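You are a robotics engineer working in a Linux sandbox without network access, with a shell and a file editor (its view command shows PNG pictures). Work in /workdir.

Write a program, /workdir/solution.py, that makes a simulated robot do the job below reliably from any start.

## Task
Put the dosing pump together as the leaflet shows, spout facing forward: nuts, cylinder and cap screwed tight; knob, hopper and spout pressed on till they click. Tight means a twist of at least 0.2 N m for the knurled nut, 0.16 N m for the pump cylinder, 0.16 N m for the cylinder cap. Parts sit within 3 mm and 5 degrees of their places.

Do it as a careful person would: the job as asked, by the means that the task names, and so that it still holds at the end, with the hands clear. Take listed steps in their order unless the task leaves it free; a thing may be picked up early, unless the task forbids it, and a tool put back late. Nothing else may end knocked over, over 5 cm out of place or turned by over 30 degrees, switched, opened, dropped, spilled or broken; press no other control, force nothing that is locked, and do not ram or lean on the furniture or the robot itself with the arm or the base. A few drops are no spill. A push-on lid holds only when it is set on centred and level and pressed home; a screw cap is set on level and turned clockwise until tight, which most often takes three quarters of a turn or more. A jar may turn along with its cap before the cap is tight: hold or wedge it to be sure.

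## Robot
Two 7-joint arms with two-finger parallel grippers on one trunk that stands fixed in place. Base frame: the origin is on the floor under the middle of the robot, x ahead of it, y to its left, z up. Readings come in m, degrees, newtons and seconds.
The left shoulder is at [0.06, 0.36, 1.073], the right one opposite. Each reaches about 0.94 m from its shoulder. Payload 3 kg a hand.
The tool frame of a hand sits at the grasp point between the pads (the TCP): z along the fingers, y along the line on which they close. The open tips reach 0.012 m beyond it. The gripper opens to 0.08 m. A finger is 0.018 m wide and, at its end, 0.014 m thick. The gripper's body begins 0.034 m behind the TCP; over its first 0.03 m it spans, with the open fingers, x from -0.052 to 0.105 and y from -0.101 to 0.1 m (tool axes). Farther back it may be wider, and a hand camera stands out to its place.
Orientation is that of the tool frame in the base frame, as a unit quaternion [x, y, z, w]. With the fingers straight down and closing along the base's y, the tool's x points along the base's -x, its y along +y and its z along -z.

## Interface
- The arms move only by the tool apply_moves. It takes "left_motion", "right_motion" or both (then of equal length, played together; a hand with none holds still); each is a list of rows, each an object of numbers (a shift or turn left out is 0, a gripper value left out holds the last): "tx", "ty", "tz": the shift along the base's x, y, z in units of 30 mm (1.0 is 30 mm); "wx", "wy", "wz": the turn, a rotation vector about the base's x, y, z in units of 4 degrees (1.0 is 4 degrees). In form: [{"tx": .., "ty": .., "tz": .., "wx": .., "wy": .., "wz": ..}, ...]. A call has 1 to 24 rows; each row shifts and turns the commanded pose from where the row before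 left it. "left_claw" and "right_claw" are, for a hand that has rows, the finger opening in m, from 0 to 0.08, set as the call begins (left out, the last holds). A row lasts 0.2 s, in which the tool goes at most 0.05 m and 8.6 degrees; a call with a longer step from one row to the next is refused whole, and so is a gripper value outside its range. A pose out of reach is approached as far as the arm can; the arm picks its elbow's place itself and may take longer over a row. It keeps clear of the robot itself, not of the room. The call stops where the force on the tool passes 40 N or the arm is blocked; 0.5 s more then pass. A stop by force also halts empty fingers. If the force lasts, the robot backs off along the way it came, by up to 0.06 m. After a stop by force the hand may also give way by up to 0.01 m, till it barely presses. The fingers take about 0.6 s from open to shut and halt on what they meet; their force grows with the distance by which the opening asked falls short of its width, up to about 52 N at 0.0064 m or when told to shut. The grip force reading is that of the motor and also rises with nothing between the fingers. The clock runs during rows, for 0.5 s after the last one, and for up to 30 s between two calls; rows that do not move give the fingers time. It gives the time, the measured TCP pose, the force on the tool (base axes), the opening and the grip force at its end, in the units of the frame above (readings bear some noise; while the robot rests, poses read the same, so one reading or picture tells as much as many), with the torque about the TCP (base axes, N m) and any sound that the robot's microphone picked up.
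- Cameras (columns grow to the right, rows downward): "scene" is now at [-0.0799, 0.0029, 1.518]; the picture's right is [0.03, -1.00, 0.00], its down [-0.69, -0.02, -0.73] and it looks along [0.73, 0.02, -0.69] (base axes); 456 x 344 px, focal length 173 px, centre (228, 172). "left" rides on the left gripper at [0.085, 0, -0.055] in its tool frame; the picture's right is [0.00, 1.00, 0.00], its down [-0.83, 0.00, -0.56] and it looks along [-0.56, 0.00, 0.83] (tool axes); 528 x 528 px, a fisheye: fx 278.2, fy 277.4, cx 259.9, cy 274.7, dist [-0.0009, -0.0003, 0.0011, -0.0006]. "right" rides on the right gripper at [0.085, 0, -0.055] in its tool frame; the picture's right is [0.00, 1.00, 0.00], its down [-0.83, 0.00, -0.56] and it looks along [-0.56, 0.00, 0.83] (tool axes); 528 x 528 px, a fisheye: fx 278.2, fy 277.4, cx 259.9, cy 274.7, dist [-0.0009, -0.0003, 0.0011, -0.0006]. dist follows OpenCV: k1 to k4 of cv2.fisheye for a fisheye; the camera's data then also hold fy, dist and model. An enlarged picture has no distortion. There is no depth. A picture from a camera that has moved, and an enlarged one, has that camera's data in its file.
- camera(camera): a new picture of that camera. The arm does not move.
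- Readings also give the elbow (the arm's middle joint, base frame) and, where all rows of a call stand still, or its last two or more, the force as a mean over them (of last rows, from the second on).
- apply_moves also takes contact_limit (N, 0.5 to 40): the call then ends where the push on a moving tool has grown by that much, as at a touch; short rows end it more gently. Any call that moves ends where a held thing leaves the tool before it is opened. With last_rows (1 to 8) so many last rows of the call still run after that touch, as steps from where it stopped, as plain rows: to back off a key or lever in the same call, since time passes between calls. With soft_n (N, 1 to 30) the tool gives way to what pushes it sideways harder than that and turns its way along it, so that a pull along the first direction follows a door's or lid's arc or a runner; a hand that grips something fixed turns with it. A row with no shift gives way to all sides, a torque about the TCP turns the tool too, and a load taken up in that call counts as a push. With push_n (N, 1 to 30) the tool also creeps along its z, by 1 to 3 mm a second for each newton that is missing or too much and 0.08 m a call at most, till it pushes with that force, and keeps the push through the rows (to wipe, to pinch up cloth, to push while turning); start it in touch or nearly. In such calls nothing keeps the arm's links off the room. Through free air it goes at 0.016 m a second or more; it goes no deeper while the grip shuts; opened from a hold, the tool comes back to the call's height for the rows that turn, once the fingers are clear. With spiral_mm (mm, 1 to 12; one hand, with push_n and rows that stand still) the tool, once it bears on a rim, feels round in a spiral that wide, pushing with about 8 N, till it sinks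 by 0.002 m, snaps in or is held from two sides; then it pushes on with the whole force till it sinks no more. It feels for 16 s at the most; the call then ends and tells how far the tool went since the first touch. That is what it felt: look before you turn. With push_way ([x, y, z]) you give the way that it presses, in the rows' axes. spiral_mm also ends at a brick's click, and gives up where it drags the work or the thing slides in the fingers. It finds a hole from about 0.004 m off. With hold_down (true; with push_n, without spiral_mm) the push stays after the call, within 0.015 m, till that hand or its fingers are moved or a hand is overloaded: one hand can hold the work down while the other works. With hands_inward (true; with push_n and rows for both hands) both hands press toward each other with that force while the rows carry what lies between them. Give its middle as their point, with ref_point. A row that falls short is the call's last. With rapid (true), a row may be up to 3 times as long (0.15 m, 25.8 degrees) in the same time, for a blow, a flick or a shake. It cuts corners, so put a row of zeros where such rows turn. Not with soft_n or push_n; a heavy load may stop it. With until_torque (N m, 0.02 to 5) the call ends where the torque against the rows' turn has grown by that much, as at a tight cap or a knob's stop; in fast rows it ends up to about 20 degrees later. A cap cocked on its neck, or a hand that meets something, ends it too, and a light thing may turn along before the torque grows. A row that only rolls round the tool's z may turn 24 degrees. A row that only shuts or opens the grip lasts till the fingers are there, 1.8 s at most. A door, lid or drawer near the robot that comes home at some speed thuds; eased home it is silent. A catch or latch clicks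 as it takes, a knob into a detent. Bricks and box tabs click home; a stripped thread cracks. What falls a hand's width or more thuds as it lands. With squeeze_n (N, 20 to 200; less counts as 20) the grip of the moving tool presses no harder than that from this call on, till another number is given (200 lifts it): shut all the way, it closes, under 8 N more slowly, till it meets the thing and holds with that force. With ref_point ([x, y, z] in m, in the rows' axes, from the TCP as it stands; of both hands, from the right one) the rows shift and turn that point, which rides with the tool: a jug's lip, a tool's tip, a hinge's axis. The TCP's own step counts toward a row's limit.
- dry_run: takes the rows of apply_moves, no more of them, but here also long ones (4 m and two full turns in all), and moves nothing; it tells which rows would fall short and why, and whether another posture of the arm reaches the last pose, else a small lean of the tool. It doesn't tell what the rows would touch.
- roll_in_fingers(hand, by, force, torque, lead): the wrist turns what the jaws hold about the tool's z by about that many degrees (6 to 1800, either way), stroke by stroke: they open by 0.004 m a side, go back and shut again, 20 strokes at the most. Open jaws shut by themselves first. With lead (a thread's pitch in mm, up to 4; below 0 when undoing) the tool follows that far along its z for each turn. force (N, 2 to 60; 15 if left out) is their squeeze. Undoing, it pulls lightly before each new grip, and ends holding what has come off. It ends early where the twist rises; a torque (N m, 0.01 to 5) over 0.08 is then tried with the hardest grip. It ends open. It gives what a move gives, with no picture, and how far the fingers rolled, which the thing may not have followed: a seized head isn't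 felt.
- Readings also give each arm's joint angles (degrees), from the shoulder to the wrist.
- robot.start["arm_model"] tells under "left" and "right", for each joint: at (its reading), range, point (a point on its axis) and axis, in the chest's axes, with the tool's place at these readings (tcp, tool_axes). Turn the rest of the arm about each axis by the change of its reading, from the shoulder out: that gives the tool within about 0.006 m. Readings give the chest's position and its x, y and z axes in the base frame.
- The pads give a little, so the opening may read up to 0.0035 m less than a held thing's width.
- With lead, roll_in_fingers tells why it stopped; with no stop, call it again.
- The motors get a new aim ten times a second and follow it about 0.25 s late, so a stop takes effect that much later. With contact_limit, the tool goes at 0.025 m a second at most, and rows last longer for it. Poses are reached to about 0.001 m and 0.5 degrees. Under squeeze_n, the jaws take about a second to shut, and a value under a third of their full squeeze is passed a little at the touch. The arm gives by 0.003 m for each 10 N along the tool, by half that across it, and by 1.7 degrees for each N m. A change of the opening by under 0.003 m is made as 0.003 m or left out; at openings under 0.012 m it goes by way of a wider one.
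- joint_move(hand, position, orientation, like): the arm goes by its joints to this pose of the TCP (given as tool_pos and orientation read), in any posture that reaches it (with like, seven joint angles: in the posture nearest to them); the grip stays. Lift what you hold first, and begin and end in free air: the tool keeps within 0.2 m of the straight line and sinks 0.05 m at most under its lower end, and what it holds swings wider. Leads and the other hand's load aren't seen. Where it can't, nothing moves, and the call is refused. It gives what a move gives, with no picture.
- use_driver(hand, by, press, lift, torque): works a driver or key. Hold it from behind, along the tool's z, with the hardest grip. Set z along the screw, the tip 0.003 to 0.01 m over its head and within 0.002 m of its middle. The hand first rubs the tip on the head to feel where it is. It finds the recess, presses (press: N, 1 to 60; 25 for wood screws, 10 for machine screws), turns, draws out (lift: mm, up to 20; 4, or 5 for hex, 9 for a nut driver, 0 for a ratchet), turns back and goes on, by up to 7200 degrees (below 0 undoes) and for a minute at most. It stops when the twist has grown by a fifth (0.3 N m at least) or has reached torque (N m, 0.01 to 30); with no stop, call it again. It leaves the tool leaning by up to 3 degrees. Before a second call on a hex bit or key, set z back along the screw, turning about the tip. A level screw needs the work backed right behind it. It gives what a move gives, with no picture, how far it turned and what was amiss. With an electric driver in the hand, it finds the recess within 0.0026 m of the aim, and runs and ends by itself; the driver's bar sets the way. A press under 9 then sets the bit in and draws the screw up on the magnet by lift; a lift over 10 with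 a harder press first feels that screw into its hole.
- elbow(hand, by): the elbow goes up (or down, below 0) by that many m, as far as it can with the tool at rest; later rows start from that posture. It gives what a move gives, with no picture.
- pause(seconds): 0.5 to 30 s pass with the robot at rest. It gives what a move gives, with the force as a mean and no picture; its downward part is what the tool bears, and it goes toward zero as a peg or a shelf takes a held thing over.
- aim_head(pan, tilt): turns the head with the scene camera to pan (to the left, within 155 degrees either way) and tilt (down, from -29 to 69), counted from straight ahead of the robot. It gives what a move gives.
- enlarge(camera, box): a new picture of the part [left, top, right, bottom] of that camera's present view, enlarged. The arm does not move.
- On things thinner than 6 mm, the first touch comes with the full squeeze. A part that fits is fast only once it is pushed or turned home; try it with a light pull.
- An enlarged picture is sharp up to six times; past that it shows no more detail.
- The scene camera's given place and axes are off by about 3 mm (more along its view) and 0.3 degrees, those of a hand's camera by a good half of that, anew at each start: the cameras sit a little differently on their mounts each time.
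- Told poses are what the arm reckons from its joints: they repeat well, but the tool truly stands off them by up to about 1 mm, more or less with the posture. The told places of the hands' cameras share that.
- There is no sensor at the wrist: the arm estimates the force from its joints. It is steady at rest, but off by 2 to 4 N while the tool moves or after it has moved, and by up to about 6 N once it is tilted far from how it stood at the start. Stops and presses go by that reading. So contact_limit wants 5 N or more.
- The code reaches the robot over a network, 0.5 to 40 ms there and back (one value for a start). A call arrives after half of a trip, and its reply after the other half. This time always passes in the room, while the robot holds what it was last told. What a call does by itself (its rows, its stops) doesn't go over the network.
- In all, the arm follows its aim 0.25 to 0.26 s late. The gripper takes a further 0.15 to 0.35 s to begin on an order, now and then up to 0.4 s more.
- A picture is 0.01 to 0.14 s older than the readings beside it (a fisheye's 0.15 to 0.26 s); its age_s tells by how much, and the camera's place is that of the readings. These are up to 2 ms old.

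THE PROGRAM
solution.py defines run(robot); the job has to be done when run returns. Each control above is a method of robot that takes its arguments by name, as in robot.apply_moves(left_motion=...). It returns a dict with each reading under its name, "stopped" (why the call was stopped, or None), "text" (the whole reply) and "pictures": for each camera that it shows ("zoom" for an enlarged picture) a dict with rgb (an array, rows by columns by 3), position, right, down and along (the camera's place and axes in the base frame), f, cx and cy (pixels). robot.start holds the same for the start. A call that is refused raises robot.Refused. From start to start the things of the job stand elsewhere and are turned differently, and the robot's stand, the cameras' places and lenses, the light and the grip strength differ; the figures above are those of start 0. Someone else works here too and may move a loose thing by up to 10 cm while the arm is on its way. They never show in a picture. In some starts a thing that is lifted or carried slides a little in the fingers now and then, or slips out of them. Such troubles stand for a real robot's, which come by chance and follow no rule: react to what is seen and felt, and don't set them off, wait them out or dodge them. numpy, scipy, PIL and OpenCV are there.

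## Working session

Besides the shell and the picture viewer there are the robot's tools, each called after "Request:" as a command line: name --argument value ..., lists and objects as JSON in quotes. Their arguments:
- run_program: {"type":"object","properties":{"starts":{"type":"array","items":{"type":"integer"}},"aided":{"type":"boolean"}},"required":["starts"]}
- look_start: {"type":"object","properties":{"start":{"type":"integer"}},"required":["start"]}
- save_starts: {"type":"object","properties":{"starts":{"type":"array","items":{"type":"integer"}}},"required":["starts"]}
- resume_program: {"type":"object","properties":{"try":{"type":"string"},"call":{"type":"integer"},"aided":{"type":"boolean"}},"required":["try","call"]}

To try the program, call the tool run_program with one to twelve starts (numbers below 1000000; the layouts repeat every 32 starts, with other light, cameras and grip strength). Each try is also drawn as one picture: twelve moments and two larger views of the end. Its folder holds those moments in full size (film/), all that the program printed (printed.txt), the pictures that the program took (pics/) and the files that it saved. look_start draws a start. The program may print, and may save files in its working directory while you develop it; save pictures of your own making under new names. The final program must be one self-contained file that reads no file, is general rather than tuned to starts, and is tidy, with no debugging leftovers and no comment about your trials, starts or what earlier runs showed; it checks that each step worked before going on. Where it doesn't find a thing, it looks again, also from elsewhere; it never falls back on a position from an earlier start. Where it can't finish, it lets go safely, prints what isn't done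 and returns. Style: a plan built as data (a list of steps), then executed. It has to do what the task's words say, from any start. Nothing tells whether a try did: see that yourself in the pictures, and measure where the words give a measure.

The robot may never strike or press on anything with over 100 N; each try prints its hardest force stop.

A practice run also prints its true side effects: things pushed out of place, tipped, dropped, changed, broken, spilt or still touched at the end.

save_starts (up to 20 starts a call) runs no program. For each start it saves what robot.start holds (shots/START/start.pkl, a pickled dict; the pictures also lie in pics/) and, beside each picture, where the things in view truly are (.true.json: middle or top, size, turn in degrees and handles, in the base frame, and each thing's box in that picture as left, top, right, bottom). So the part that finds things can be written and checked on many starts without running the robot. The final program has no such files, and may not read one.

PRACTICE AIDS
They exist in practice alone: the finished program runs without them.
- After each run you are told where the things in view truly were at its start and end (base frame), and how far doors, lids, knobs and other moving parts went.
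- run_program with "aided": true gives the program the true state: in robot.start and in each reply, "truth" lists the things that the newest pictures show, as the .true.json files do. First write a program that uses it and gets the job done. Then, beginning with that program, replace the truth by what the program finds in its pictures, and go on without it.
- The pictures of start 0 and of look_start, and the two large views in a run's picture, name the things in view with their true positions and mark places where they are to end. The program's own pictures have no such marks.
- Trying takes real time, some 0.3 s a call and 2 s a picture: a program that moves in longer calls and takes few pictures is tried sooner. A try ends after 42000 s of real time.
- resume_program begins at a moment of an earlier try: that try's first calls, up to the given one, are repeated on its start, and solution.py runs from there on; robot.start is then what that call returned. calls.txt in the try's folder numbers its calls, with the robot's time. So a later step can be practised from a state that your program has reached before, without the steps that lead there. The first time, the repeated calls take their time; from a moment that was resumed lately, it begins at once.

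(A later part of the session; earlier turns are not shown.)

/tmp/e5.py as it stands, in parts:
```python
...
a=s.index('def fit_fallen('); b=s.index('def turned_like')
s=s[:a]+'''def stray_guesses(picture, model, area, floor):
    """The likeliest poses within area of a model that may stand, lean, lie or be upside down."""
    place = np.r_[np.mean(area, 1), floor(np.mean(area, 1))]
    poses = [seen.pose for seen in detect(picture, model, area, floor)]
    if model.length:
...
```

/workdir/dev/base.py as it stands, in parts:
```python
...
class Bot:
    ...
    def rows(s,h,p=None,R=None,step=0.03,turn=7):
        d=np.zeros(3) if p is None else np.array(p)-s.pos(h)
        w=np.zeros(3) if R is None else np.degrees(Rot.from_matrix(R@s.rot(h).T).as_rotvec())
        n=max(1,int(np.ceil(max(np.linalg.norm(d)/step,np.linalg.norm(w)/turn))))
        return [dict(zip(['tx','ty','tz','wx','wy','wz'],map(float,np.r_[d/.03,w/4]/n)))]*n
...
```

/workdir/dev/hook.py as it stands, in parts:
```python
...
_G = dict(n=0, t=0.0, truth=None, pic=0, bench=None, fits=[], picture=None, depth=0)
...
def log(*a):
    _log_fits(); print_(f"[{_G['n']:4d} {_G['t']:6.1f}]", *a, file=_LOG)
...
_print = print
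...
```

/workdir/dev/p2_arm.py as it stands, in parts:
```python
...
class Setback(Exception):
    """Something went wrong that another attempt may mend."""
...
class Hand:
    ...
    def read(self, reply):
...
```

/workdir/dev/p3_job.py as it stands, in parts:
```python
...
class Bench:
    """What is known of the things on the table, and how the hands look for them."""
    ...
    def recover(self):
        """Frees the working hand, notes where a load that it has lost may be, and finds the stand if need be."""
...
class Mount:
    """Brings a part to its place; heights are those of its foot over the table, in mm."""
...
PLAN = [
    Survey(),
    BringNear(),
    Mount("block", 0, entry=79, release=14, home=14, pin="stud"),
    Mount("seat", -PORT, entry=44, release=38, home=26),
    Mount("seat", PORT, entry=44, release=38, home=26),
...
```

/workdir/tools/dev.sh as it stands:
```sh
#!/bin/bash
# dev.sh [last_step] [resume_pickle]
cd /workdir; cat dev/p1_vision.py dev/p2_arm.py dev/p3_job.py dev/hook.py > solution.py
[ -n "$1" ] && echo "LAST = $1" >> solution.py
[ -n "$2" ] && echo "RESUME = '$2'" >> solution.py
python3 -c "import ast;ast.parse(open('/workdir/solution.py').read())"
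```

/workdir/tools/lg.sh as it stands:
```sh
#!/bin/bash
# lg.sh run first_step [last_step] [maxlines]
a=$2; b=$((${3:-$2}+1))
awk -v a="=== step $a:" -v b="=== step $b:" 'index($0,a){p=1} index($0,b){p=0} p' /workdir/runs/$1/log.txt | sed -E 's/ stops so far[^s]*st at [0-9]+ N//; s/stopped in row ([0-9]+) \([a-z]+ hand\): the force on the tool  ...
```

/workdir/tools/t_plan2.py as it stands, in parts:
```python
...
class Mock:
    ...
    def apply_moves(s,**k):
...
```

```bash
cd /workdir && cat > dev/x20.py <<'EOF'
# practice experiment: open the fingers once on the way with some of the parts, and let the program recover
_aim, _done, _rng = Mount.aim, set(), []
def _dropping_aim(self, bench, hand):
    if not _rng: _rng.append(np.random.default_rng(int(abs(bench.stand[0, 3]) * 1e6)))
    rng, key = _rng[0], (self.kind, self.u)
    if key in _done: return _aim(self, bench, hand)
    _done.add(key)
    if rng.random() > CHANCE.get(self.kind, 0): return _aim(self, bench, hand)
    play = hand.play
    def cut(rows, **options):
        k = int(rng.integers(1, max(2, int(0.8 * len(rows)) - 2)))
        play(rows[:k])
        hand.read(hand.robot.apply_moves(**{f'{hand.side}_motion': (rows[k:k + 2] + [{}] * 2), f'{hand.side}_claw': min(0.08, hand.width + 0.016)}))
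        hand.aim = hand.pose.copy()
        raise Setback('FORCED DROP')
    hand.play = cut
    try: return _aim(self, bench, hand)
    finally: del hand.play
Mount.aim = _dropping_aim
_suspects = Bench.suspects
def _few_suspects(self, kind):
    for part in _suspects(self, kind):
        yield part
def _lookouts(self, near, old=Bench.lookouts):
    for i, x in enumerate(old(self, near)):
        if i == LOOKS: return
        yield x
Bench.lookouts = _lookouts
for _s in PLAN:
    if getattr(_s, 'kind', '') == 'nut' and not SCREW_NUTS: _s.finish, _s.home, _s.slack = (), 73, 5
_carry = carry_out
def carry_out(step, bench, refused):
    t = _G['t']; n = len(_SAID); ok = _carry(step, bench, refused)
    if len(_SAID) > n: _print(getattr(step, 'kind', step), 'ok' if ok else 'FAILED', f"{_G['t'] - t:.0f}s", '|'.join(_SAID[n:]))
    if not ok and getattr(step, 'kind', '') in ('ball', 'nut', 'knob', 'hopper', 'spout'):
        try: bench.recover()
        except Setback: pass
        return True
    return ok
_SAID = []
def print(*a, **k):
    log('>>>', *a)
    if str(a[0]).startswith(('Setback', 'Giving')): _SAID.append(str(a[0]).split(': ', 1)[1][:44].replace('FORCED DROP', 'F'))
EOF
cat > /tmp/cfg.py <<'EOF'
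CHANCE = dict(block=.3, seat=.3, ball=.3, gasket=.4, cover=.4, nut=.4, cylinder=.7, piston=.8, cap=.6, knob=.6, hopper=.7, spout=.9); LOOKS = 4; SCREW_NUTS = False
EOF
tools/dev.sh; cat /tmp/cfg.py dev/x20.py >> solution.py; cp dev/p1_vision.py bak/p1_039.py; cp dev/p2_arm.py bak/p2_039.py; cp dev/p3_job.py bak/p3_039.py; cp dev/hook.py bak/hook_039.py
```

```text
(no output)
```

Request:
run_program --starts '[0,5,10,15]' --aided true

```text
start 0: the program ran to its end; ended at 1386 s after 655 calls; force stops 3, the hardest at 44 N; side effects: pump spout is still touched; pump hopper is still touched; picture: runs/039_start0/film.png
truly, at the start (base frame, m): pump stand middle [0.694, 0.069, 0.78], turned 60.0 degrees; valve block middle [0.712, 0.459, 0.76], turned 16.0 degrees; pump gasket middle [0.734, 0.382, 0.758], turned 16.0 degrees; valve cover middle [0.757, 0.304, 0.755], turned 16.0 degrees; valve seat middle [0.71, -0.204, 0.757], turned -82.0 degrees; valve ball middle [0.645, -0.212, 0.753], turned -82.0 degrees; valve seat middle [0.72, -0.279, 0.757], turned -82.0 degrees; valve ball middle [0.655, -0.288, 0.753], turned -82.0 degrees; pump piston middle [0.851, -0.261, 0.795], turned -82.0 degrees; knurled nut middle [0.665, -0.363, 0.754], turned -82.0 degrees; knurled nut middle [0.73, -0.354, 0.754], turned -82.0 degrees; pump cylinder middle [0.841, -0.186, 0.783], turned -82.0 degrees; cylinder cap middle [0.775, -0.195, 0.753], turned -82.0 degrees; piston knob middle [0.785, -0.27, 0.756], turned -82.0 degrees; pump hopper middle [0.861, -0.337, 0.791], turned -82.0 degrees; pump spout middle [0.793, -0.361, 0.767], turned 8.0 degrees
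truly, at the end (base frame, m): pump stand middle [0.645, -0.011, 0.78], turned 59.0 degrees; valve block middle [0.644, -0.011, 0.769], turned -121.0 degrees; pump gasket middle [0.645, -0.01, 0.786], turned 59.0 degrees; valve cover middle [0.645, -0.01, 0.797], turned 59.0 degrees; valve seat middle [0.673, 0.036, 0.778], turned -60.0 degrees; valve ball middle [0.617, -0.059, 0.78], turned -67.0 degrees; valve seat middle [0.617, -0.058, 0.778], turned -68.0 degrees; valve ball middle [0.672, 0.036, 0.78], turned -54.0 degrees; pump piston middle [0.645, -0.01, 0.862], turned -40.0 degrees; knurled nut middle [0.692, 0.069, 0.824], turned -54.0 degrees; knurled nut middle [0.598, -0.091, 0.824], turned -58.0 degrees; pump cylinder middle [0.645, -0.01, 0.835], turned -63.0 degrees; cylinder cap middle [0.645, -0.01, 0.872], turned -55.0 degrees; piston knob middle [0.645, -0.011, 0.915], turned -44.0 degrees; pump hopper middle [0.617, -0.057, 0.843], turned -9.0 degrees; pump spout middle [0.751, -0.291, 0.817], turned 80.0 degrees
seat ok 56s F
cover ok 84s F
nut ok 54s F
nut ok 77s F
cap ok 112s F
knob ok 58s F
hopper ok 397s F|the hopper is not where it was|stopped in row 12 (right hand): the arm was |the hopper met something on its way down|the hopper is not where it was|the hopper is not where it was|the hopper is not where it was
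spout FAILED 266s F|stopped in row 10 (right hand): the arm was |stopped in row 10 (right hand): the arm was |stopped in row 11 (right hand): the arm was |the spout met something on its way down|stopped in row 10 (right hand): the arm was |stopped in row 10 (right hand): the force on|stopped in row 11 (right hand): the arm was |the spout met something on its way down|stopped in row 10 (right hand): the arm was

start 5: the program ran to its end; ended at 678 s after 327 calls; force stops 0; side effects: none; picture: runs/039_start5/film.png
truly, at the start (base frame, m): pump stand middle [0.81, 0.02, 0.78], turned 95.0 degrees; valve block middle [0.729, 0.372, 0.76], turned 2.0 degrees; pump gasket middle [0.732, 0.291, 0.758], turned 2.0 degrees; valve cover middle [0.734, 0.21, 0.755], turned 2.0 degrees; valve seat middle [0.717, -0.185, 0.757], turned -99.0 degrees; valve ball middle [0.652, -0.174, 0.753], turned -99.0 degrees; valve seat middle [0.705, -0.26, 0.757], turned -99.0 degrees; valve ball middle [0.64, -0.25, 0.753], turned -99.0 degrees; pump piston middle [0.835, -0.281, 0.795], turned -99.0 degrees; knurled nut middle [0.628, -0.325, 0.754], turned -99.0 degrees; knurled nut middle [0.693, -0.335, 0.754], turned -99.0 degrees; pump cylinder middle [0.847, -0.206, 0.783], turned -99.0 degrees; cylinder cap middle [0.782, -0.195, 0.753], turned -99.0 degrees; piston knob middle [0.77, -0.27, 0.756], turned -99.0 degrees; pump hopper middle [0.823, -0.356, 0.791], turned -99.0 degrees; pump spout middle [0.751, -0.359, 0.767], turned -9.0 degrees
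truly, at the end (base frame, m): pump stand middle [0.687, 0.006, 0.78], turned 145.0 degrees; valve block middle [0.686, 0.006, 0.769], turned -35.0 degrees; pump gasket middle [0.687, 0.006, 0.785], turned -35.0 degrees; valve cover middle [0.687, 0.005, 0.797], turned 145.0 degrees; valve seat middle [0.642, 0.038, 0.778], turned -70.0 degrees; valve ball middle [0.731, -0.026, 0.78], turned -88.0 degrees; valve seat middle [0.731, -0.026, 0.778], turned -51.0 degrees; valve ball middle [0.641, 0.037, 0.78], turned 76.0 degrees; pump piston middle [0.835, -0.281, 0.795], turned -99.0 degrees; knurled nut middle [0.763, -0.047, 0.824], turned -82.0 degrees; knurled nut middle [0.61, 0.059, 0.824], turned -63.0 degrees; pump cylinder middle [0.821, -0.059, 0.757], turned -16.0 degrees; cylinder cap middle [0.782, -0.195, 0.753], turned -99.0 degrees; piston knob middle [0.77, -0.27, 0.756], turned -99.0 degrees; pump hopper middle [0.823, -0.356, 0.791], turned -99.0 degrees; pump spout middle [0.751, -0.359, 0.767], turned -9.0 degrees
seat ok 67s the seat is not where it was
ball ok 48s F
nut ok 52s F
nut ok 48s F
cylinder FAILED 262s F|no hand gets at the cylinder|no hand gets at the cylinder|no hand gets at the cylinder|no hand gets at the cylinder|no hand gets at the cylinder|no hand gets at the cylinder|no hand gets at the cylinder|no hand gets at the cylinder|no hand gets at the cylinder

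start 10: the program ran to its end; ended at 1385 s after 606 calls; force stops 1, the hardest at 41 N; side effects: none; picture: runs/039_start10/film.png
truly, at the start (base frame, m): pump stand middle [0.801, 0.004, 0.78], turned 78.0 degrees; valve block middle [0.768, 0.39, 0.76], turned -2.0 degrees; pump gasket middle [0.765, 0.309, 0.758], turned -2.0 degrees; valve cover middle [0.761, 0.228, 0.755], turned -2.0 degrees; valve seat middle [0.721, -0.212, 0.757], turned -98.0 degrees; valve ball middle [0.656, -0.203, 0.753], turned -98.0 degrees; valve seat middle [0.711, -0.287, 0.757], turned -98.0 degrees; valve ball middle [0.646, -0.279, 0.753], turned -98.0 degrees; pump piston middle [0.842, -0.305, 0.795], turned -98.0 degrees; knurled nut middle [0.636, -0.354, 0.754], turned -98.0 degrees; knurled nut middle [0.701, -0.363, 0.754], turned -98.0 degrees; pump cylinder middle [0.852, -0.229, 0.783], turned -98.0 degrees; cylinder cap middle [0.787, -0.221, 0.753], turned -98.0 degrees; piston knob middle [0.777, -0.296, 0.756], turned -98.0 degrees; pump hopper middle [0.832, -0.38, 0.791], turned -98.0 degrees; pump spout middle [0.76, -0.385, 0.767], turned -8.0 degrees
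truly, at the end (base frame, m): pump stand middle [0.659, -0.03, 0.78], turned 35.0 degrees; valve block middle [0.66, -0.03, 0.769], turned 35.0 degrees; pump gasket middle [0.66, -0.03, 0.785], turned 35.0 degrees; valve cover middle [0.66, -0.03, 0.797], turned 35.0 degrees; valve seat middle [0.705, 0.002, 0.778], turned -79.0 degrees; valve ball middle [0.706, 0.002, 0.78], turned -78.0 degrees; valve seat middle [0.614, -0.062, 0.778], turned -79.0 degrees; valve ball middle [0.615, -0.062, 0.78], turned -78.0 degrees; pump piston middle [0.66, -0.029, 0.862], turned 96.0 degrees; knurled nut middle [0.735, 0.023, 0.824], turned -65.0 degrees; knurled nut middle [0.583, -0.083, 0.824], turned -61.0 degrees; pump cylinder middle [0.66, -0.03, 0.835], turned 75.0 degrees; cylinder cap middle [0.66, -0.03, 0.872], turned -82.0 degrees; piston knob middle [0.66, -0.029, 0.915], turned -69.0 degrees; pump hopper middle [0.615, -0.061, 0.843], turned -63.0 degrees; pump spout middle [0.765, -0.088, 0.747], turned 113.0 degrees
block ok 57s F
gasket ok 55s F
cover ok 70s F
nut ok 46s F
cylinder ok 143s F
piston ok 272s F|no hand gets at the piston
cap ok 116s the cap is not where it was|F
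knob ok 58s F
spout FAILED 337s F|no hand gets at the spout|no hand gets at the spout|no hand gets at the spout|no hand gets at the spout|no hand gets at the spout|no hand gets at the spout|no hand gets at the spout|no hand gets at the spout|no hand gets at the spout

start 15: the program ran to its end; ended at 420 s after 222 calls; force stops 0; side effects: none; picture: runs/039_start15/film.png
truly, at the start (base frame, m): pump stand middle [0.724, 0.072, 0.78], turned 154.0 degrees; valve block middle [0.762, 0.438, 0.76], turned -3.0 degrees; pump gasket middle [0.757, 0.357, 0.758], turned -3.0 degrees; valve cover middle [0.753, 0.276, 0.755], turned -3.0 degrees; valve seat middle [0.711, -0.212, 0.757], turned -94.0 degrees; valve ball middle [0.645, -0.208, 0.753], turned -94.0 degrees; valve seat middle [0.706, -0.288, 0.757], turned -94.0 degrees; valve ball middle [0.64, -0.284, 0.753], turned -94.0 degrees; pump piston middle [0.837, -0.297, 0.795], turned -94.0 degrees; knurled nut middle [0.635, -0.36, 0.754], turned -94.0 degrees; knurled nut middle [0.701, -0.364, 0.754], turned -94.0 degrees; pump cylinder middle [0.843, -0.221, 0.783], turned -94.0 degrees; cylinder cap middle [0.777, -0.217, 0.753], turned -94.0 degrees; piston knob middle [0.772, -0.293, 0.756], turned -94.0 degrees; pump hopper middle [0.832, -0.373, 0.791], turned -94.0 degrees; pump spout middle [0.76, -0.383, 0.767], turned -4.0 degrees
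truly, at the end (base frame, m): pump stand middle [0.658, 0.017, 0.78], turned 167.0 degrees; valve block middle [0.659, 0.018, 0.769], turned -13.0 degrees; pump gasket middle [0.728, 0.261, 0.766], turned -6.0 degrees; valve cover middle [0.753, 0.276, 0.755], turned -3.0 degrees; valve seat middle [0.713, 0.006, 0.778], turned -76.0 degrees; valve ball middle [0.713, 0.006, 0.78], turned -78.0 degrees; valve seat middle [0.605, 0.03, 0.778], turned -62.0 degrees; valve ball middle [0.605, 0.03, 0.78], turned -62.0 degrees; pump piston middle [0.837, -0.297, 0.795], turned -94.0 degrees; knurled nut middle [0.635, -0.36, 0.754], turned -94.0 degrees; knurled nut middle [0.701, -0.364, 0.754], turned -94.0 degrees; pump cylinder middle [0.843, -0.221, 0.783], turned -94.0 degrees; cylinder cap middle [0.777, -0.217, 0.753], turned -94.0 degrees; piston knob middle [0.772, -0.293, 0.756], turned -94.0 degrees; pump hopper middle [0.832, -0.373, 0.791], turned -94.0 degrees; pump spout middle [0.76, -0.383, 0.767], turned -4.0 degrees
block ok 65s F
seat ok 52s F
gasket FAILED 160s F|no hand gets at the gasket|no hand gets at the gasket|no hand gets at the gasket|no hand gets at the gasket|no hand gets at the gasket|no hand gets at the gasket|no hand gets at the gasket|no hand gets at the gasket|no hand gets at the gasket
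```

```bash
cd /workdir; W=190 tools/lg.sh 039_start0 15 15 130
```

```text
410 === step 15: setting the hopper in on the IN side,pressing it on   cpu 124 wall 1149
410 plan mount hopper tilt 0 cost 1.1
411 R r17 dt5.4 claw: 0.0756 [860.9,-336.4,873.5] y165 l-10 q7 -150 F [-1.2,2.3,-0.4] T-0.32 w75.3
p122 413 fit hopper sup 0.78 col 1.00 m 143 at [861.6,-336.9,745.0] yaw 0.0 tilt 0.0 shift [0.3,0.1,-0.0] | err [0.6,0.1] z -0.0 yaw 0.0
413 R r1 dt0.9  [861.2,-337.1,859.8] y165 l-10 q7 -149 F [0.0,2.0,0.9] T-0.24 w75.3
414 R r2 dt1.8 cl: 8 [860.8,-337.0,828.9] y165 l-10 q7 -149 F [-0.9,0.4,1.3] T0.01 w75.3
415 R r2 dt2.1 sq: 30,claw: 0.0 [860.8,-337.1,828.9] y165 l-10 q7 -149 F [-1.0,0.4,1.5] T0.03 w55.5
416 R r3 dt1.1  [860.8,-337.0,848.5] y165 l-10 q7 -149 F [-0.9,1.6,-0.9] T-0.15 w55.5
417 R r15 dt3.6  [677.9,-128.6,1024.4] y-174 l-10 q7 -150 F [-0.5,0.7,-0.1] T-0.23 w55.5
418 R r4 dt1.3 claw: 0.0715 [636.7,-81.7,1024.4] y-168 l-10 q7 -151 F [-2.8,-0.1,1.5] T-0.10 w71.5 heard: thud
418 >>> Setback in setting the hopper in on the IN side,pressing it on: FORCED DROP
419 R r1 dt1.1 claw: 0.08 [636.7,-81.7,1024.4] y-168 l-10 q7 -151 F [-2.6,0.0,1.4] T-0.12 w80.0
420 R r3 dt2.2 cl: 20 [636.5,-82.3,1055.0] y-168 l-10 q7 -153 F [-1.2,-0.1,-1.4] T-0.02 w80.0
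421 R r13 dt3.2 claw: 0.08 [637.3,-81.7,889.2] y135 l0 q7 -95 F [-0.5,0.4,0.2] T-0.23 w80.0
423 R r24 dt5.6 claw: 0.08 [637.6,-82.1,952.8] y-30 l0 q7 58 F [1.1,0.7,-1.1] T-0.09 w80.0
424 R r6 dt1.8 claw: 0.08 [637.3,-82.1,889.6] y-45 l0 q7 74 F [0.0,3.0,-1.0] T-0.13 w80.0
p124 425 fit stray hopper x2 m [0,-1,-3] sup 0.15 mid [647.0,-79.0,796.0] tilt 4 | err [-59.0,20.0,30.0] tilt 84 cpu 6.7
426 R r10 dt9.3 claw: 0.08 [597.8,-81.6,1010.2] y0 l0 q7 30 F [0.0,-0.1,-0.9] T-0.28 w80.0
p128 430 fit stray hopper x1 m [7,0] sup 0.43 col 0.70 mid [653.0,-101.0,770.0] tilt 66 | err [-53.0,-2.0,4.0] tilt 84 cpu 3.3
430 fit stray hopper x1 m [16,13] sup 0.44 col 0.29 mid [601.0,-72.0,812.0] tilt 92 | err [-105.0,27.0,46.0] tilt 84 cpu 4.1
430 fit stray hopper x1 m [130,129] sup 0.69 col 1.00 mid [711.0,-99.0,760.0] tilt 81 | err [5.0,0.0,-6.0] tilt 84 cpu 4.7
430 fit stray hopper x1 m [0,0] sup 0.21 mid [667.0,-67.0,795.0] tilt 2 | err [-39.0,32.0,29.0] tilt 84 cpu 3.9
431 R r11 dt19.2 claw: 0.08 [710.5,-99.1,877.5] y-15 l0 q7 41 F [0.2,0.7,0.5] T-0.11 w80.0
433 R r24 dt5.5 claw: 0.08 [710.5,-99.1,877.2] y135 l-0 q7 -97 F [-0.1,0.1,-0.4] T-0.07 w80.0
434 R r1 dt0.7 claw: 0.08 [710.6,-99.1,877.4] y135 l-0 q7 -97 F [-0.1,0.1,-0.6] T-0.05 w80.0
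p130 435 fit stray hopper x2 m [127,0,0] sup 0.64 col 0.99 mid [706.0,-99.0,766.0] tilt 84 | err [0.0,-0.0,0.0] tilt 84 cpu 7.2
435 plan mount hopper tilt 84 cost inf
435 plan move hopper tilt 84 at [706.0,-99.0,766.0] cost 0.9 right lean 19 heading 179 waist 78 cpu 2.9
436 R r9 dt12.5 claw: 0.0666 [738.4,-101.1,830.0] y179 l20 q7 -156 F [-1.6,2.0,-0.9] T-0.10 w66.3
p131 437 fit hopper sup 0.83 m 0 at [659.9,-97.0,761.2] yaw 34.3 tilt 84.0 shift [-0.7,-0.1,-0.1] | err [-0.4,-0.1] z 38.2 yaw 0.0 tilt 84
437 >>> Setback in setting the hopper in on the IN side,pressing it on: the hopper is not where it was
438 R r1 dt1.3 claw: 0.0783 [738.4,-101.1,830.0] y179 l20 q7 -156 F [-1.6,2.1,-0.8] T-0.10 w78.3
439 R r3 dt2.1 cl: 20 [738.9,-101.0,860.4] y179 l20 q7 -155 F [-0.1,0.9,-0.4] T-0.07 w78.3
440 R r6 dt1.8 claw: 0.08 [706.2,-99.4,877.1] y-180 l0 q7 -138 F [0.4,1.7,-1.8] T-0.19 w78.3
442 R r24 dt5.4 claw: 0.08 [706.5,-99.1,907.5] y7 l-0 q7 21 F [-1.3,1.3,0.9] T-0.04 w78.3
443 R r4 dt1.4 claw: 0.08 [706.4,-99.4,876.9] y0 l0 q7 28 F [-0.8,1.7,0.3] T-0.28 w78.3
p133 444 fit stray hopper x2 m [123,0,0] sup 0.60 col 1.00 mid [706.0,-100.0,765.0] tilt 84 | err [-0.0,-1.0,-1.0] tilt 84 cpu 6.9
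444 plan mount hopper tilt 84 cost inf
444 plan move hopper tilt 84 at [706.0,-100.0,765.0] cost 5.0 right lean 4 heading 176 waist 78 cpu 2.7
445 R r24 dt15.0 claw: 0.0666 [736.1,-101.2,907.9] y168 l4 q7 -132 F [0.4,3.2,0.7] T-0.12 w68.3
446 R r6 dt1.8 claw: 0.0666 [737.9,-101.4,828.8] y176 l4 q7 -135 F [-1.4,-0.7,-1.7] T-0.11 w68.3
p134 448 fit hopper sup 0.69 col 1.00 m 142 at [659.8,-97.2,760.3] yaw 39.9 tilt 83.7 shift [-0.1,0.2,0.4] | err [-0.5,-0.3] z 37.3 yaw 0.0 tilt 84
448 R r1 dt0.8  [738.2,-97.6,814.1] y176 l4 q7 -135 F [-1.3,0.6,-1.3] T-0.03 w68.3
449 R r2 dt2.3 cl: 8 [737.5,-101.1,769.2] y176 l4 q7 -134 F [-1.3,1.8,0.9] T-0.15 w68.3
450 R r2 dt1.7 sq: 30,claw: 0.0 [737.5,-101.1,769.3] y176 l4 q7 -134 F [-1.1,1.7,0.8] T-0.17 w54.8
451 R r3 dt1.8  [737.5,-101.6,789.4] y176 l4 q7 -134 F [0.9,0.1,-4.2] T-0.14 w54.8
451 set down hopper
452 R r16 dt4.1  [740.9,-244.5,903.4] y90 l0 q7 -68 F [-0.2,1.9,-0.9] T-0.21 w54.8
453 R r15 dt2.8  [740.8,-244.4,877.1] y90 l-66 q7 -48 F [-1.2,-2.0,0.1] T0.07 w54.8 the right forearm leant on something,up to 24 N stops so far: 1 stopped in row 12 (right hand): the arm wa
453 >>> Setback in setting the hopper in on the IN side,pressing it on: stopped in row 12 (right hand): the arm was blocked (forearm on something outside)
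454 R r3 dt2.2 cl: 20 [740.7,-244.9,905.6] y90 l-66 q7 -49 F [-1.6,-2.5,-2.0] T0.04 w54.8 the right forearm leant on something,up to 8 N stops so far: 1
454 set down hopper
455 R r11 dt3.1  [730.4,-284.2,903.5] y90 l0 q7 -73 F [0.4,0.6,-1.0] T-0.04 w54.8 stops so far: 1
456 R r15 dt3.6  [730.3,-283.7,858.1] y90 l-79 q7 -46 F [-1.3,-1.7,-0.3] T0.18 w54.8 stops so far: 1
457 R r3 dt1.9 cl: 8 [733.3,-282.1,840.0] y90 l-79 q7 -45 F [-2.1,-2.9,0.8] T0.22 w54.8 the right forearm leant on something,up to 45 N hardest press of base,trunk or arm so far: 44 N stops 
457 >>> Setback in setting the hopper in on the IN side,pressing it on: the hopper met something on its way down
458 R r3 dt2.1 cl: 20 [733.0,-282.6,870.2] y90 l-79 q7 -46 F [-1.9,-1.5,-1.9] T0.01 w54.8 hardest press of base,trunk or arm so far: 44 N stops so far: 2
458 set down hopper
459 R r14 dt3.8  [715.6,-329.9,903.8] y75 l-0 q7 -64 F [0.4,1.5,-1.3] T-0.06 w54.8 hardest press of base,trunk or arm so far: 44 N stops so far: 2
460 R r15 dt3.5  [714.8,-329.3,858.4] y75 l-79 q7 -47 F [-3.8,-2.1,0.6] T0.21 w54.7 hardest press of base,trunk or arm so far: 44 N stops so far: 2
461 R r3 dt2.2 cl: 8 [714.7,-329.2,823.2] y75 l-79 q7 -46 F [-3.4,-2.0,3.5] T0.11 w54.7 hardest press of base,trunk or arm so far: 44 N stops so far: 2
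462 R r1 dt1.1 claw: 0.0667 [714.5,-329.5,822.0] y75 l-79 q7 -46 F [-3.1,-2.9,1.0] T0.14 w66.7 hardest press of base,trunk or arm so far: 44 N stops so far: 2
463 R r5 dt1.6  [720.6,-310.9,937.9] y75 l-79 q7 -52 F [-3.3,-2.4,0.2] T0.20 w66.7 the right forearm leant on something,up to 6 N hardest press of base,trunk or arm so far: 44 N stops so far
464 R r14 dt3.3  [720.3,-310.9,938.1] y75 l0 q7 -65 F [-0.9,2.0,0.5] T-0.17 w66.7 hardest press of base,trunk or arm so far: 44 N stops so far: 2
464 is down [714.0,-329.0,745.0]
465 R r5 dt1.6 claw: 0.08 [714.4,-330.0,882.3] y60 l0 q7 -52 F [-0.4,1.7,-1.1] T-0.16 w79.7 hardest press of base,trunk or arm so far: 44 N stops so far: 2
467 R r20 dt4.6 claw: 0.08 [714.6,-329.5,882.1] y-75 l-0 q7 72 F [0.6,2.5,0.8] T-0.30 w79.7 hardest press of base,trunk or arm so far: 44 N stops so far: 2
p136 468 fit stray hopper x2 m [36,0,0] sup 0.39 col 0.50 mid [713.0,-328.0,791.0] tilt 5 | err [-1.0,-0.0,0.0] tilt 0 cpu 6.7
469 R r14 dt10.1 claw: 0.08 [674.3,-330.1,1009.9] y0 l-0 q7 3 F [0.3,0.7,0.1] T0.00 w79.7 hardest press of base,trunk or arm so far: 44 N stops so far: 2
p140 473 fit stray hopper x1 m [0,-7] sup 0.55 mid [716.0,-329.0,787.0] tilt 2 | err [2.0,-1.0,-4.0] tilt 0 cpu 2.9
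473 fit stray hopper x1 m [0,-4] sup 0.57 mid [716.0,-329.0,787.0] tilt 1 | err [2.0,-1.0,-4.0] tilt 0 cpu 3.0
473 fit stray hopper x1 m [25,0] sup 0.38 col 0.66 mid [760.0,-344.0,763.0] tilt 54 | err [46.0,-16.0,-28.0] tilt 0 cpu 4.0
473 fit stray hopper x1 m [26,16] sup 0.36 col 0.60 mid [758.0,-310.0,764.0] tilt 55 | err [44.0,18.0,-27.0] tilt 0 cpu 4.7
474 R r8 dt17.0 claw: 0.08 [758.6,-310.3,881.7] y0 l-0 q7 4 F [1.0,0.6,0.3] T-0.23 w79.7 hardest press of base,trunk or arm so far: 44 N stops so far: 2
476 R r23 dt5.3 claw: 0.08 [758.6,-309.5,881.9] y150 l-0 q7 -134 F [-0.6,2.4,-0.1] T-0.38 w79.7 hardest press of base,trunk or arm so far: 44 N stops so far: 2
p142 477 fit stray hopper x2 m [0,0,-33] sup 0.09 mid [742.0,-330.0,792.0] tilt 4 | err [38.0,-79.0,25.0] tilt 71 cpu 7.4
478 R r5 dt9.0 claw: 0.08 [759.5,-344.5,881.5] y135 l-0 q7 -123 F [-0.7,1.8,-1.9] T-0.10 w79.7 hardest press of base,trunk or arm so far: 44 N stops so far: 2
480 R r23 dt5.2 claw: 0.08 [759.9,-344.4,881.9] y-15 l-0 q7 15 F [0.9,1.6,-0.1] T-0.05 w79.7 hardest press of base,trunk or arm so far: 44 N stops so far: 2
p144 481 fit stray hopper x2 m [0,0,-33] sup 0.06 mid [757.0,-356.0,792.0] tilt 5 | err [53.0,-105.0,25.0] tilt 71 cpu 6.8
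482 R r11 dt9.7 claw: 0.08 [619.6,-450.2,1009.6] y-0 l-0 q7 -10 F [-0.8,1.5,0.3] T-0.02 w79.7 hardest press of base,trunk or arm so far: 44 N stops so far: 2
p148 486 fit stray hopper x1 m [0,0] sup 0.13 mid [666.0,-330.0,789.0] tilt 7 | err [-38.0,-79.0,22.0] tilt 71 cpu 3.1
486 fit stray hopper x1 m [0,0] sup 0.27 mid [725.0,-289.0,771.0] tilt 66 | err [21.0,-38.0,4.0] tilt 71 cpu 4.0
487 R r11 dt15.5 claw: 0.08 [619.9,-200.4,1009.7] y0 l0 q7 16 F [0.1,0.1,0.9] T-0.22 w79.7 hardest press of base,trunk or arm so far: 44 N stops so far: 2
p152 491 fit stray hopper x1 m [0,0] sup 0.37 mid [669.0,-253.0,786.0] tilt 0 | err [-35.0,-2.0,19.0] tilt 71 cpu 2.9
491 fit stray hopper x1 m [21,0] sup 0.50 col 0.33 mid [635.0,-97.0,762.0] tilt 101 | err [-69.0,154.0,-5.0] tilt 71 cpu 4.9
491 fit stray hopper x1 m [99,0] sup 0.67 col 1.00 mid [703.0,-250.0,770.0] tilt 69 | err [-1.0,1.0,3.0] tilt 71 cpu 3.7
491 fit stray hopper x1 m [1,0] sup 0.37 col 0.23 mid [668.0,-47.0,778.0] tilt 91 | err [-36.0,204.0,11.0] tilt 71 cpu 4.2
492 R r8 dt18.2 claw: 0.08 [702.9,-250.5,881.8] y0 l0 q7 11 F [-0.1,2.9,0.2] T-0.22 w79.7 hardest press of base,trunk or arm so far: 44 N stops so far: 2
494 R r23 dt5.2 claw: 0.08 [703.4,-250.1,881.9] y150 l-0 q7 -126 F [-0.9,0.5,1.9] T-0.03 w79.7 hardest press of base,trunk or arm so far: 44 N stops so far: 2
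p154 495 fit stray hopper x2 m [123,0,0] sup 0.68 col 1.00 mid [705.0,-250.0,767.0] tilt 71 | err [1.0,1.0,0.0] tilt 71 cpu 8.3
495 plan mount hopper tilt 71 cost inf
495 plan move hopper tilt 71 at [705.0,-250.0,767.0] cost 2.7 right lean 21 heading 106 waist 84 cpu 2.4
496 R r10 dt13.3 claw: 0.0666 [708.5,-286.3,838.8] y106 l21 q7 -123 F [1.1,2.3,1.3] T-0.12 w66.1 hardest press of base,trunk or arm so far: 44 N stops so far: 2
p155 497 fit hopper sup 0.83 m 0 at [700.1,-206.7,752.2] yaw -73.4 tilt 71.5 shift [0.1,0.1,-0.3] | err [0.6,0.9] z 36.2 yaw 0.0 tilt 71
497 >>> Setback in setting the hopper in on the IN side,pressing it on: the hopper is not where it was
498 R r1 dt1.1 claw: 0.0781 [708.5,-286.4,839.9] y106 l21 q7 -123 F [0.1,3.5,0.3] T-0.24 w78.1 hardest press of base,trunk or arm so far: 44 N stops so far: 2
499 R r3 dt2.1 cl: 20 [708.7,-286.8,869.7] y106 l21 q7 -122 F [-2.1,3.6,-2.1] T-0.44 w78.1 hardest press of base,trunk or arm so far: 44 N stops so far: 2
500 R r10 dt2.6 claw: 0.08 [704.3,-250.4,882.4] y135 l-0 q7 -112 F [-1.0,3.5,-0.6] T-0.15 w78.1 hardest press of base,trunk or arm so far: 44 N stops so far: 2
502 R r23 dt5.2 claw: 0.08 [704.5,-250.4,882.3] y-15 l-0 q7 25 F [-0.7,0.1,-0.2] T-0.18 w78.1 hardest press of base,trunk or arm so far: 44 N stops so far: 2
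p157 503 fit stray hopper x2 m [126,0,0] sup 0.62 col 1.00 mid [705.0,-251.0,767.0] tilt 71 | err [1.0,-0.0,0.0] tilt 71 cpu 8.8
503 plan mount hopper tilt 71 cost inf
503 plan move hopper tilt 71 at [705.0,-251.0,767.0] cost 5.2 right lean 15 heading 85 waist 78 cpu 2.3
504 R r18 dt15.4 claw: 0.0666 [707.4,-281.9,837.3] y85 l15 q7 -76 F [0.3,2.2,1.0] T-0.08 w68.1 hardest press of base,trunk or arm so far: 44 N stops so far: 2
p158 505 fit hopper sup 0.78 m 0 at [699.8,-207.1,752.1] yaw -92.6 tilt 71.4 shift [-0.5,0.7,-0.3] | err [0.4,0.5] z 36.1 yaw 0.0 tilt 71
505 >>> Setback in setting the hopper in on the IN side,pressing it on: the hopper is not where it was
506 R r1 dt1.2 claw: 0.08 [707.6,-282.1,837.8] y86 l15 q7 -76 F [2.0,0.7,0.9] T-0.02 w80.0 hardest press of base,trunk or arm so far: 44 N stops so far: 2
507 R r3 dt2.2 cl: 20 [707.4,-281.9,868.1] y86 l15 q7 -76 F [1.0,1.0,-0.7] T-0.18 w80.0 hardest press of base,trunk or arm so far: 44 N stops so far: 2
508 R r8 dt2.2 claw: 0.08 [705.1,-251.3,882.4] y90 l-0 q7 -70 F [0.2,1.1,-1.4] T-0.12 w80.0 hardest press of base,trunk or arm so far: 44 N stops so far: 2
510 R r23 dt5.2 claw: 0.08 [705.0,-251.0,882.2] y-60 l-0 q7 67 F [0.8,2.7,-0.5] T-0.21 w80.0 hardest press of base,trunk or arm so far: 44 N stops so far: 2
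p160 511 fit stray hopper x2 m [143,-10,-11] sup 0.66 col 1.00 mid [705.0,-251.0,767.0] tilt 71 | err [1.0,0.0,-0.0] tilt 71 cpu 7.0
511 plan mount hopper tilt 71 cost inf
511 plan move hopper tilt 71 at [705.0,-251.0,767.0] cost 8.3 right lean -41 heading -79 waist 84 cpu 2.1
512 R r9 dt11.5 claw: 0.0666 [708.7,-287.5,839.8] y-79 l-41 q7 35 F [-0.9,2.9,3.1] T-0.23 w67.0 hardest press of base,trunk or arm so far: 44 N stops so far: 2
p161 514 fit hopper sup 0.65 col 0.99 m 127 at [700.2,-207.1,751.9] yaw -76.1 tilt 71.2 shift [0.1,0.4,-0.0] | err [0.7,0.6] z 35.9 yaw 0.0 tilt 71
514 R r1 dt0.8  [705.2,-287.2,823.6] y-79 l-42 q7 34 F [-0.9,2.9,2.7] T-0.23 w67.0 hardest press of base,trunk or arm so far: 44 N stops so far: 2
515 R r2 dt2.3 cl: 8 [708.4,-286.4,778.9] y-79 l-42 q7 31 F [0.1,2.6,1.3] T-0.18 w67.0 hardest press of base,trunk or arm so far: 44 N stops so far: 2
516 R r2 dt2.2 sq: 30,claw: 0.0 [708.3,-286.4,778.8] y-79 l-42 q7 31 F [0.3,2.8,1.4] T-0.18 w54.4 hardest press of base,trunk or arm so far: 44 N stops so far: 2
517 R r3 dt1.1  [708.2,-286.2,799.1] y-79 l-42 q7 33 F [-1.7,2.8,1.1] T-0.25 w54.4 hardest press of base,trunk or arm so far: 44 N stops so far: 2
517 set down hopper
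518 R r17 dt4.3  [740.3,-244.9,909.4] y0 l-0 q7 13 F [-0.7,1.8,-0.5] T-0.18 w54.4 hardest press of base,trunk or arm so far: 44 N stops so far: 2
519 R r9 dt2.4  [739.7,-245.4,863.9] y0 l29 q7 29 F [-1.8,2.8,1.1] T-0.33 w54.4 hardest press of base,trunk or arm so far: 44 N stops so far: 2
520 R r3 dt2.8 cl: 8 [740.2,-245.3,829.2] y-0 l30 q7 30 F [-2.3,2.8,2.4] T-0.36 w54.4 hardest press of base,trunk or arm so far: 44 N stops so far: 2
521 R r1 dt0.9 claw: 0.0664 [740.1,-245.1,827.9] y-0 l29 q7 30 F [-0.9,3.3,-0.2] T-0.35 w66.4 hardest press of base,trunk or arm so far: 44 N stops so far: 2
522 R r5 dt1.5  [730.8,-244.8,956.9] y-0 l29 q7 25 F [-2.3,2.3,-0.1] T-0.44 w66.4 hardest press of base,trunk or arm so far: 44 N stops so far: 2
523 R r8 dt2.2  [730.6,-245.3,957.4] y0 l-0 q7 12 F [0.3,1.9,-0.9] T-0.08 w66.4 hardest press of base,trunk or arm so far: 44 N stops so far: 2
523 is down [740.0,-245.0,745.0]
524 R r5 dt1.6 claw: 0.08 [739.8,-245.3,881.9] y0 l-0 q7 12 F [-1.0,1.5,-0.6] T-0.13 w80.0 hardest press of base,trunk or arm so far: 44 N stops so far: 2
526 R r23 dt5.2 claw: 0.08 [739.8,-245.3,882.3] y150 l-0 q7 -125 F [0.0,0.8,1.2] T-0.07 w80.0 hardest press of base,trunk or arm so far: 44 N stops so far: 2
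p163 527 fit stray hopper x2 m [66,0,0] sup 0.55 col 0.50 mid [741.0,-245.0,791.0] tilt 3 | err [2.0,0.0,-0.0] tilt 0 cpu 8.0
527 plan mount hopper tilt 0 cost 1.0
```

```bash
cd /workdir && W=190 tools/lg.sh 039_start5 11 11 32 | tail -22; W=190 tools/lg.sh 039_start10 16 16 40 | tail -28;  W=190 tools/lg.sh 039_start15 7 7 30 | tail -18
```

```text
260 >>> Setback in setting the cylinder in,screwing it tight: FORCED DROP
261 R r1 dt0.9 claw: 0.0602 [794.1,-135.5,914.5] y53 l10 q7 -27 F [0.3,-0.9,-1.0] T-0.02 w60.2
262 R r3 dt2.1 cl: 20 [793.8,-135.2,945.1] y53 l10 q7 -27 F [1.5,-0.7,0.8] T0.02 w60.2
263 R r11 dt2.8 claw: 0.08 [793.9,-135.3,861.0] y-0 l0 q7 24 F [0.4,-0.3,1.2] T0.03 w80.1
265 R r23 dt5.2 claw: 0.08 [793.9,-135.2,861.1] y150 l-0 q7 -118 F [1.3,0.0,-1.1] T-0.04 w80.1
p91 266 fit stray cylinder x2 m [-31,-33,-42] sup 0.16 col 0.34 mid [803.0,-168.0,779.0] tilt 2 | err [-18.0,-109.0,22.0] tilt 90 cpu 7.9
267 R r23 dt13.2 claw: 0.08 [753.8,-135.8,1010.6] y0 l-0 q7 24 F [1.9,-0.1,0.1] T-0.15 w80.1
p95 271 fit stray cylinder x1 m [54,-1] sup 0.63 col 0.81 mid [770.0,-189.0,792.0] tilt 21 | err [-51.0,-130.0,35.0] tilt 90 cpu 4.8
271 fit stray cylinder x1 m [-14,-52] sup 0.14 col 1.00 mid [700.0,30.0,768.0] tilt 91 | err [-121.0,89.0,11.0] tilt 90 cpu 3.8
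271 fit stray cylinder x1 m [-6,-14] sup 0.36 col 0.44 mid [922.0,-147.0,781.0] tilt 1 | err [101.0,-88.0,24.0] tilt 90 cpu 3.6
271 fit stray cylinder x1 m [153,30] sup 0.64 col 0.95 mid [822.0,-59.0,753.0] tilt 89 | err [1.0,0.0,-4.0] tilt 90 cpu 5.3
272 R r8 dt19.9 claw: 0.08 [806.8,-64.3,861.0] y0 l-0 q7 26 F [0.4,-0.6,-0.6] T-0.01 w80.1
274 R r23 dt5.3 claw: 0.08 [806.0,-65.0,860.9] y150 l-0 q7 -121 F [0.4,-0.7,1.6] T0.00 w80.1
p97 275 fit stray cylinder x2 m [189,189,168] sup 0.80 col 0.99 mid [821.0,-59.0,756.0] tilt 90 | err [0.0,0.0,-1.0] tilt 90 cpu 17.1
275 plan mount cylinder tilt 90 cost inf
275 plan move cylinder tilt 90 at [821.0,-59.0,756.0] cost inf None cpu 0.4
275 plan move cylinder tilt 90 at [821.0,-59.0,756.0] cost inf None cpu 0.4
275 >>> Setback in setting the cylinder in,screwing it tight: no hand gets at the cylinder
276 R r1 dt18.5 claw: 0.08 [806.1,-65.0,861.3] y150 l-0 q7 -121 F [0.3,-0.8,1.6] T-0.02 w80.1
277 R r3 dt2.2 cl: 20 [805.6,-64.8,891.5] y150 l-0 q7 -121 F [-0.8,0.1,0.3] T-0.03 w80.1
278 R r8 dt2.2 claw: 0.08 [806.5,-64.1,861.3] y105 l-0 q7 -77 F [0.2,-0.4,0.0] T-0.07 w80.1
280 R r23 dt5.2 claw: 0.08 [806.7,-64.5,861.1] y-60 l-0 q7 84 F [-0.6,-0.2,0.3] T-0.03 w80.1
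531 R r3 dt2.1 cl: 20 [704.5,-28.6,981.6] y-14 l-10 q7 39 F [-0.9,0.1,-2.3] T-0.15 w46.7
532 R r8 dt2.3 claw: 0.08 [709.2,-29.5,926.2] y30 l0 q7 1 F [-1.0,-0.9,-0.6] T0.10 w79.7
534 R r24 dt5.4 claw: 0.08 [709.4,-29.2,925.9] y-165 l0 q7 -154 F [-0.8,-1.3,0.0] T-0.01 w79.7
535 R r1 dt0.8 claw: 0.08 [709.5,-29.4,926.2] y-165 l0 q7 -154 F [-0.7,-1.2,0.0] T-0.01 w79.7
p159 536 fit stray spout x2 m [19,0,-1] sup 0.34 col 0.58 mid [733.0,-24.0,753.0] tilt 90 | err [-48.0,53.0,9.0] tilt 90 cpu 22.4
537 R r24 dt27.8 claw: 0.08 [670.9,-29.7,1006.9] y8 l0 q7 23 F [-0.7,1.0,-0.4] T-0.13 w79.7
538 R r3 dt1.2 claw: 0.08 [669.4,-29.5,1009.8] y0 l0 q7 30 F [0.2,-0.8,-0.4] T-0.16 w79.7
p163 542 fit stray spout x1 m [20,-3] sup 0.53 col 0.74 mid [691.0,2.0,836.0] tilt 19 | err [-91.0,80.0,82.0] tilt 90 cpu 11.8
542 fit stray spout x1 m [89,81] sup 0.65 col 0.97 mid [761.0,-71.0,742.0] tilt 89 | err [4.0,-2.0,-7.0] tilt 90 cpu 11.5
542 fit stray spout x1 m [6,-1] sup 0.67 col 0.27 mid [688.0,-3.0,821.0] tilt 93 | err [-91.0,74.0,64.0] tilt 90 cpu 10.4
543 R r10 dt32.8 claw: 0.08 [760.6,-70.6,829.1] y15 l0 q7 10 F [-1.7,-0.9,0.4] T-0.02 w79.7
545 R r24 dt5.5 claw: 0.08 [760.3,-71.1,906.9] y165 l0 q7 -131 F [-0.7,-1.0,-0.1] T-0.02 w79.7
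546 R r5 dt1.5 claw: 0.08 [760.4,-71.1,829.2] y165 l0 q7 -130 F [0.2,-0.2,-0.9] T-0.13 w79.7
p165 547 fit stray spout x2 m [100,99,-2] sup 0.70 col 0.95 mid [758.0,-70.0,749.0] tilt 89 | err [1.0,-0.0,-2.0] tilt 90 cpu 15.8
547 plan mount spout tilt 89 cost inf
547 plan move spout tilt 89 at [758.0,-70.0,749.0] cost inf None cpu 0.2
547 >>> Setback in setting the spout in on the OUT side,turning it to face forward,pressing it on: no hand gets at the spout
548 R r1 dt16.8 claw: 0.08 [760.4,-71.1,829.5] y165 l0 q7 -130 F [0.2,-0.3,-0.8] T-0.13 w79.7
549 R r3 dt2.2 cl: 20 [759.8,-71.0,859.5] y165 l0 q7 -130 F [0.3,-1.3,-1.5] T-0.14 w79.7
550 R r8 dt2.2 claw: 0.08 [757.9,-70.3,829.1] y120 l1 q7 -88 F [-1.2,-0.9,-0.8] T-0.03 w79.7
552 R r24 dt5.5 claw: 0.08 [758.4,-69.9,906.9] y-38 l0 q7 60 F [-1.3,-0.8,-1.0] T-0.03 w79.7
553 R r8 dt2.2 claw: 0.08 [758.2,-69.5,829.2] y-60 l0 q7 80 F [-0.6,-1.1,0.2] T-0.06 w79.7
p167 554 fit stray spout x2 m [86,34,-6] sup 0.73 col 0.94 mid [757.0,-69.0,749.0] tilt 90 | err [-3.0,7.0,-15.0] tilt 90 cpu 19.8
554 plan mount spout tilt 90 cost inf
554 plan move spout tilt 90 at [757.0,-69.0,749.0] cost inf None cpu 0.2
554 >>> Setback in setting the spout in on the OUT side,turning it to face forward,pressing it on: no hand gets at the spout
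555 R r1 dt20.9 claw: 0.08 [758.1,-69.5,829.3] y-60 l0 q7 80 F [-0.6,-1.4,0.2] T-0.05 w79.7
556 R r3 dt2.1 cl: 20 [757.8,-69.9,859.9] y-60 l0 q7 80 F [-1.0,0.2,-2.2] T-0.10 w79.7
166 L r1 dt1.1 claw: 0.075 [719.2,234.4,813.3] y-7 l0 q7 2 F [-0.1,1.9,-2.2] T-0.01 w75.0
167 L r3 dt2.1 cl: 20 [719.1,234.4,842.8] y-7 l-0 q7 2 F [-0.5,1.7,-2.8] T-0.10 w75.0
168 L r11 dt2.9 claw: 0.08 [719.3,234.4,860.3] y-60 l0 q7 -46 F [1.1,2.3,-2.0] T-0.03 w80.0
170 L r17 dt4.0 claw: 0.08 [719.3,234.2,860.1] y60 l-0 q7 62 F [1.2,0.6,-2.1] T0.03 w80.0
p54 171 fit stray gasket x2 m [301,115,78] sup 0.79 col 1.00 mid [728.0,261.0,765.0] tilt 1 | err [-0.0,0.0,-1.0] tilt 0 cpu 5.6
171 plan mount gasket tilt 0 cost 271.1
171 plan move gasket tilt 0 at [728.0,261.0,765.0] cost inf None cpu 0.0
171 plan move gasket tilt 0 at [728.0,261.0,765.0] cost 10.1 left lean 0 heading -6 waist 3 cpu 1.3
171 plan move cover tilt 0 at [753.0,277.0,755.0] cost inf None cpu 0.0
171 >>> Setback in setting the gasket in: no hand gets at the gasket
172 L r1 dt7.8 claw: 0.08 [719.4,234.2,860.1] y60 l-0 q7 62 F [1.3,0.6,-2.2] T0.03 w80.0
173 L r3 dt2.1 cl: 20 [719.2,234.3,890.2] y60 l-0 q7 63 F [-0.6,1.4,-2.0] T0.04 w80.0
174 L r17 dt4.0 claw: 0.08 [727.4,261.7,864.7] y-60 l-0 q7 -49 F [-0.1,0.7,-1.0] T0.07 w80.0
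176 L r17 dt4.1 claw: 0.08 [727.3,261.2,864.8] y-165 l-0 q7 -144 F [0.0,2.0,-2.1] T0.06 w80.0
p56 177 fit stray gasket x2 m [321,29] sup 0.82 col 1.00 mid [728.0,261.0,765.0] tilt 0 | err [-0.0,0.0,-1.0] tilt 0 cpu 3.3
177 plan mount gasket tilt 0 cost 288.5
177 plan move gasket tilt 0 at [728.0,261.0,765.0] cost inf None cpu 0.0
177 plan move gasket tilt 0 at [728.0,261.0,765.0] cost 11.0 left lean 0 heading 174 waist 3 cpu 1.2
```

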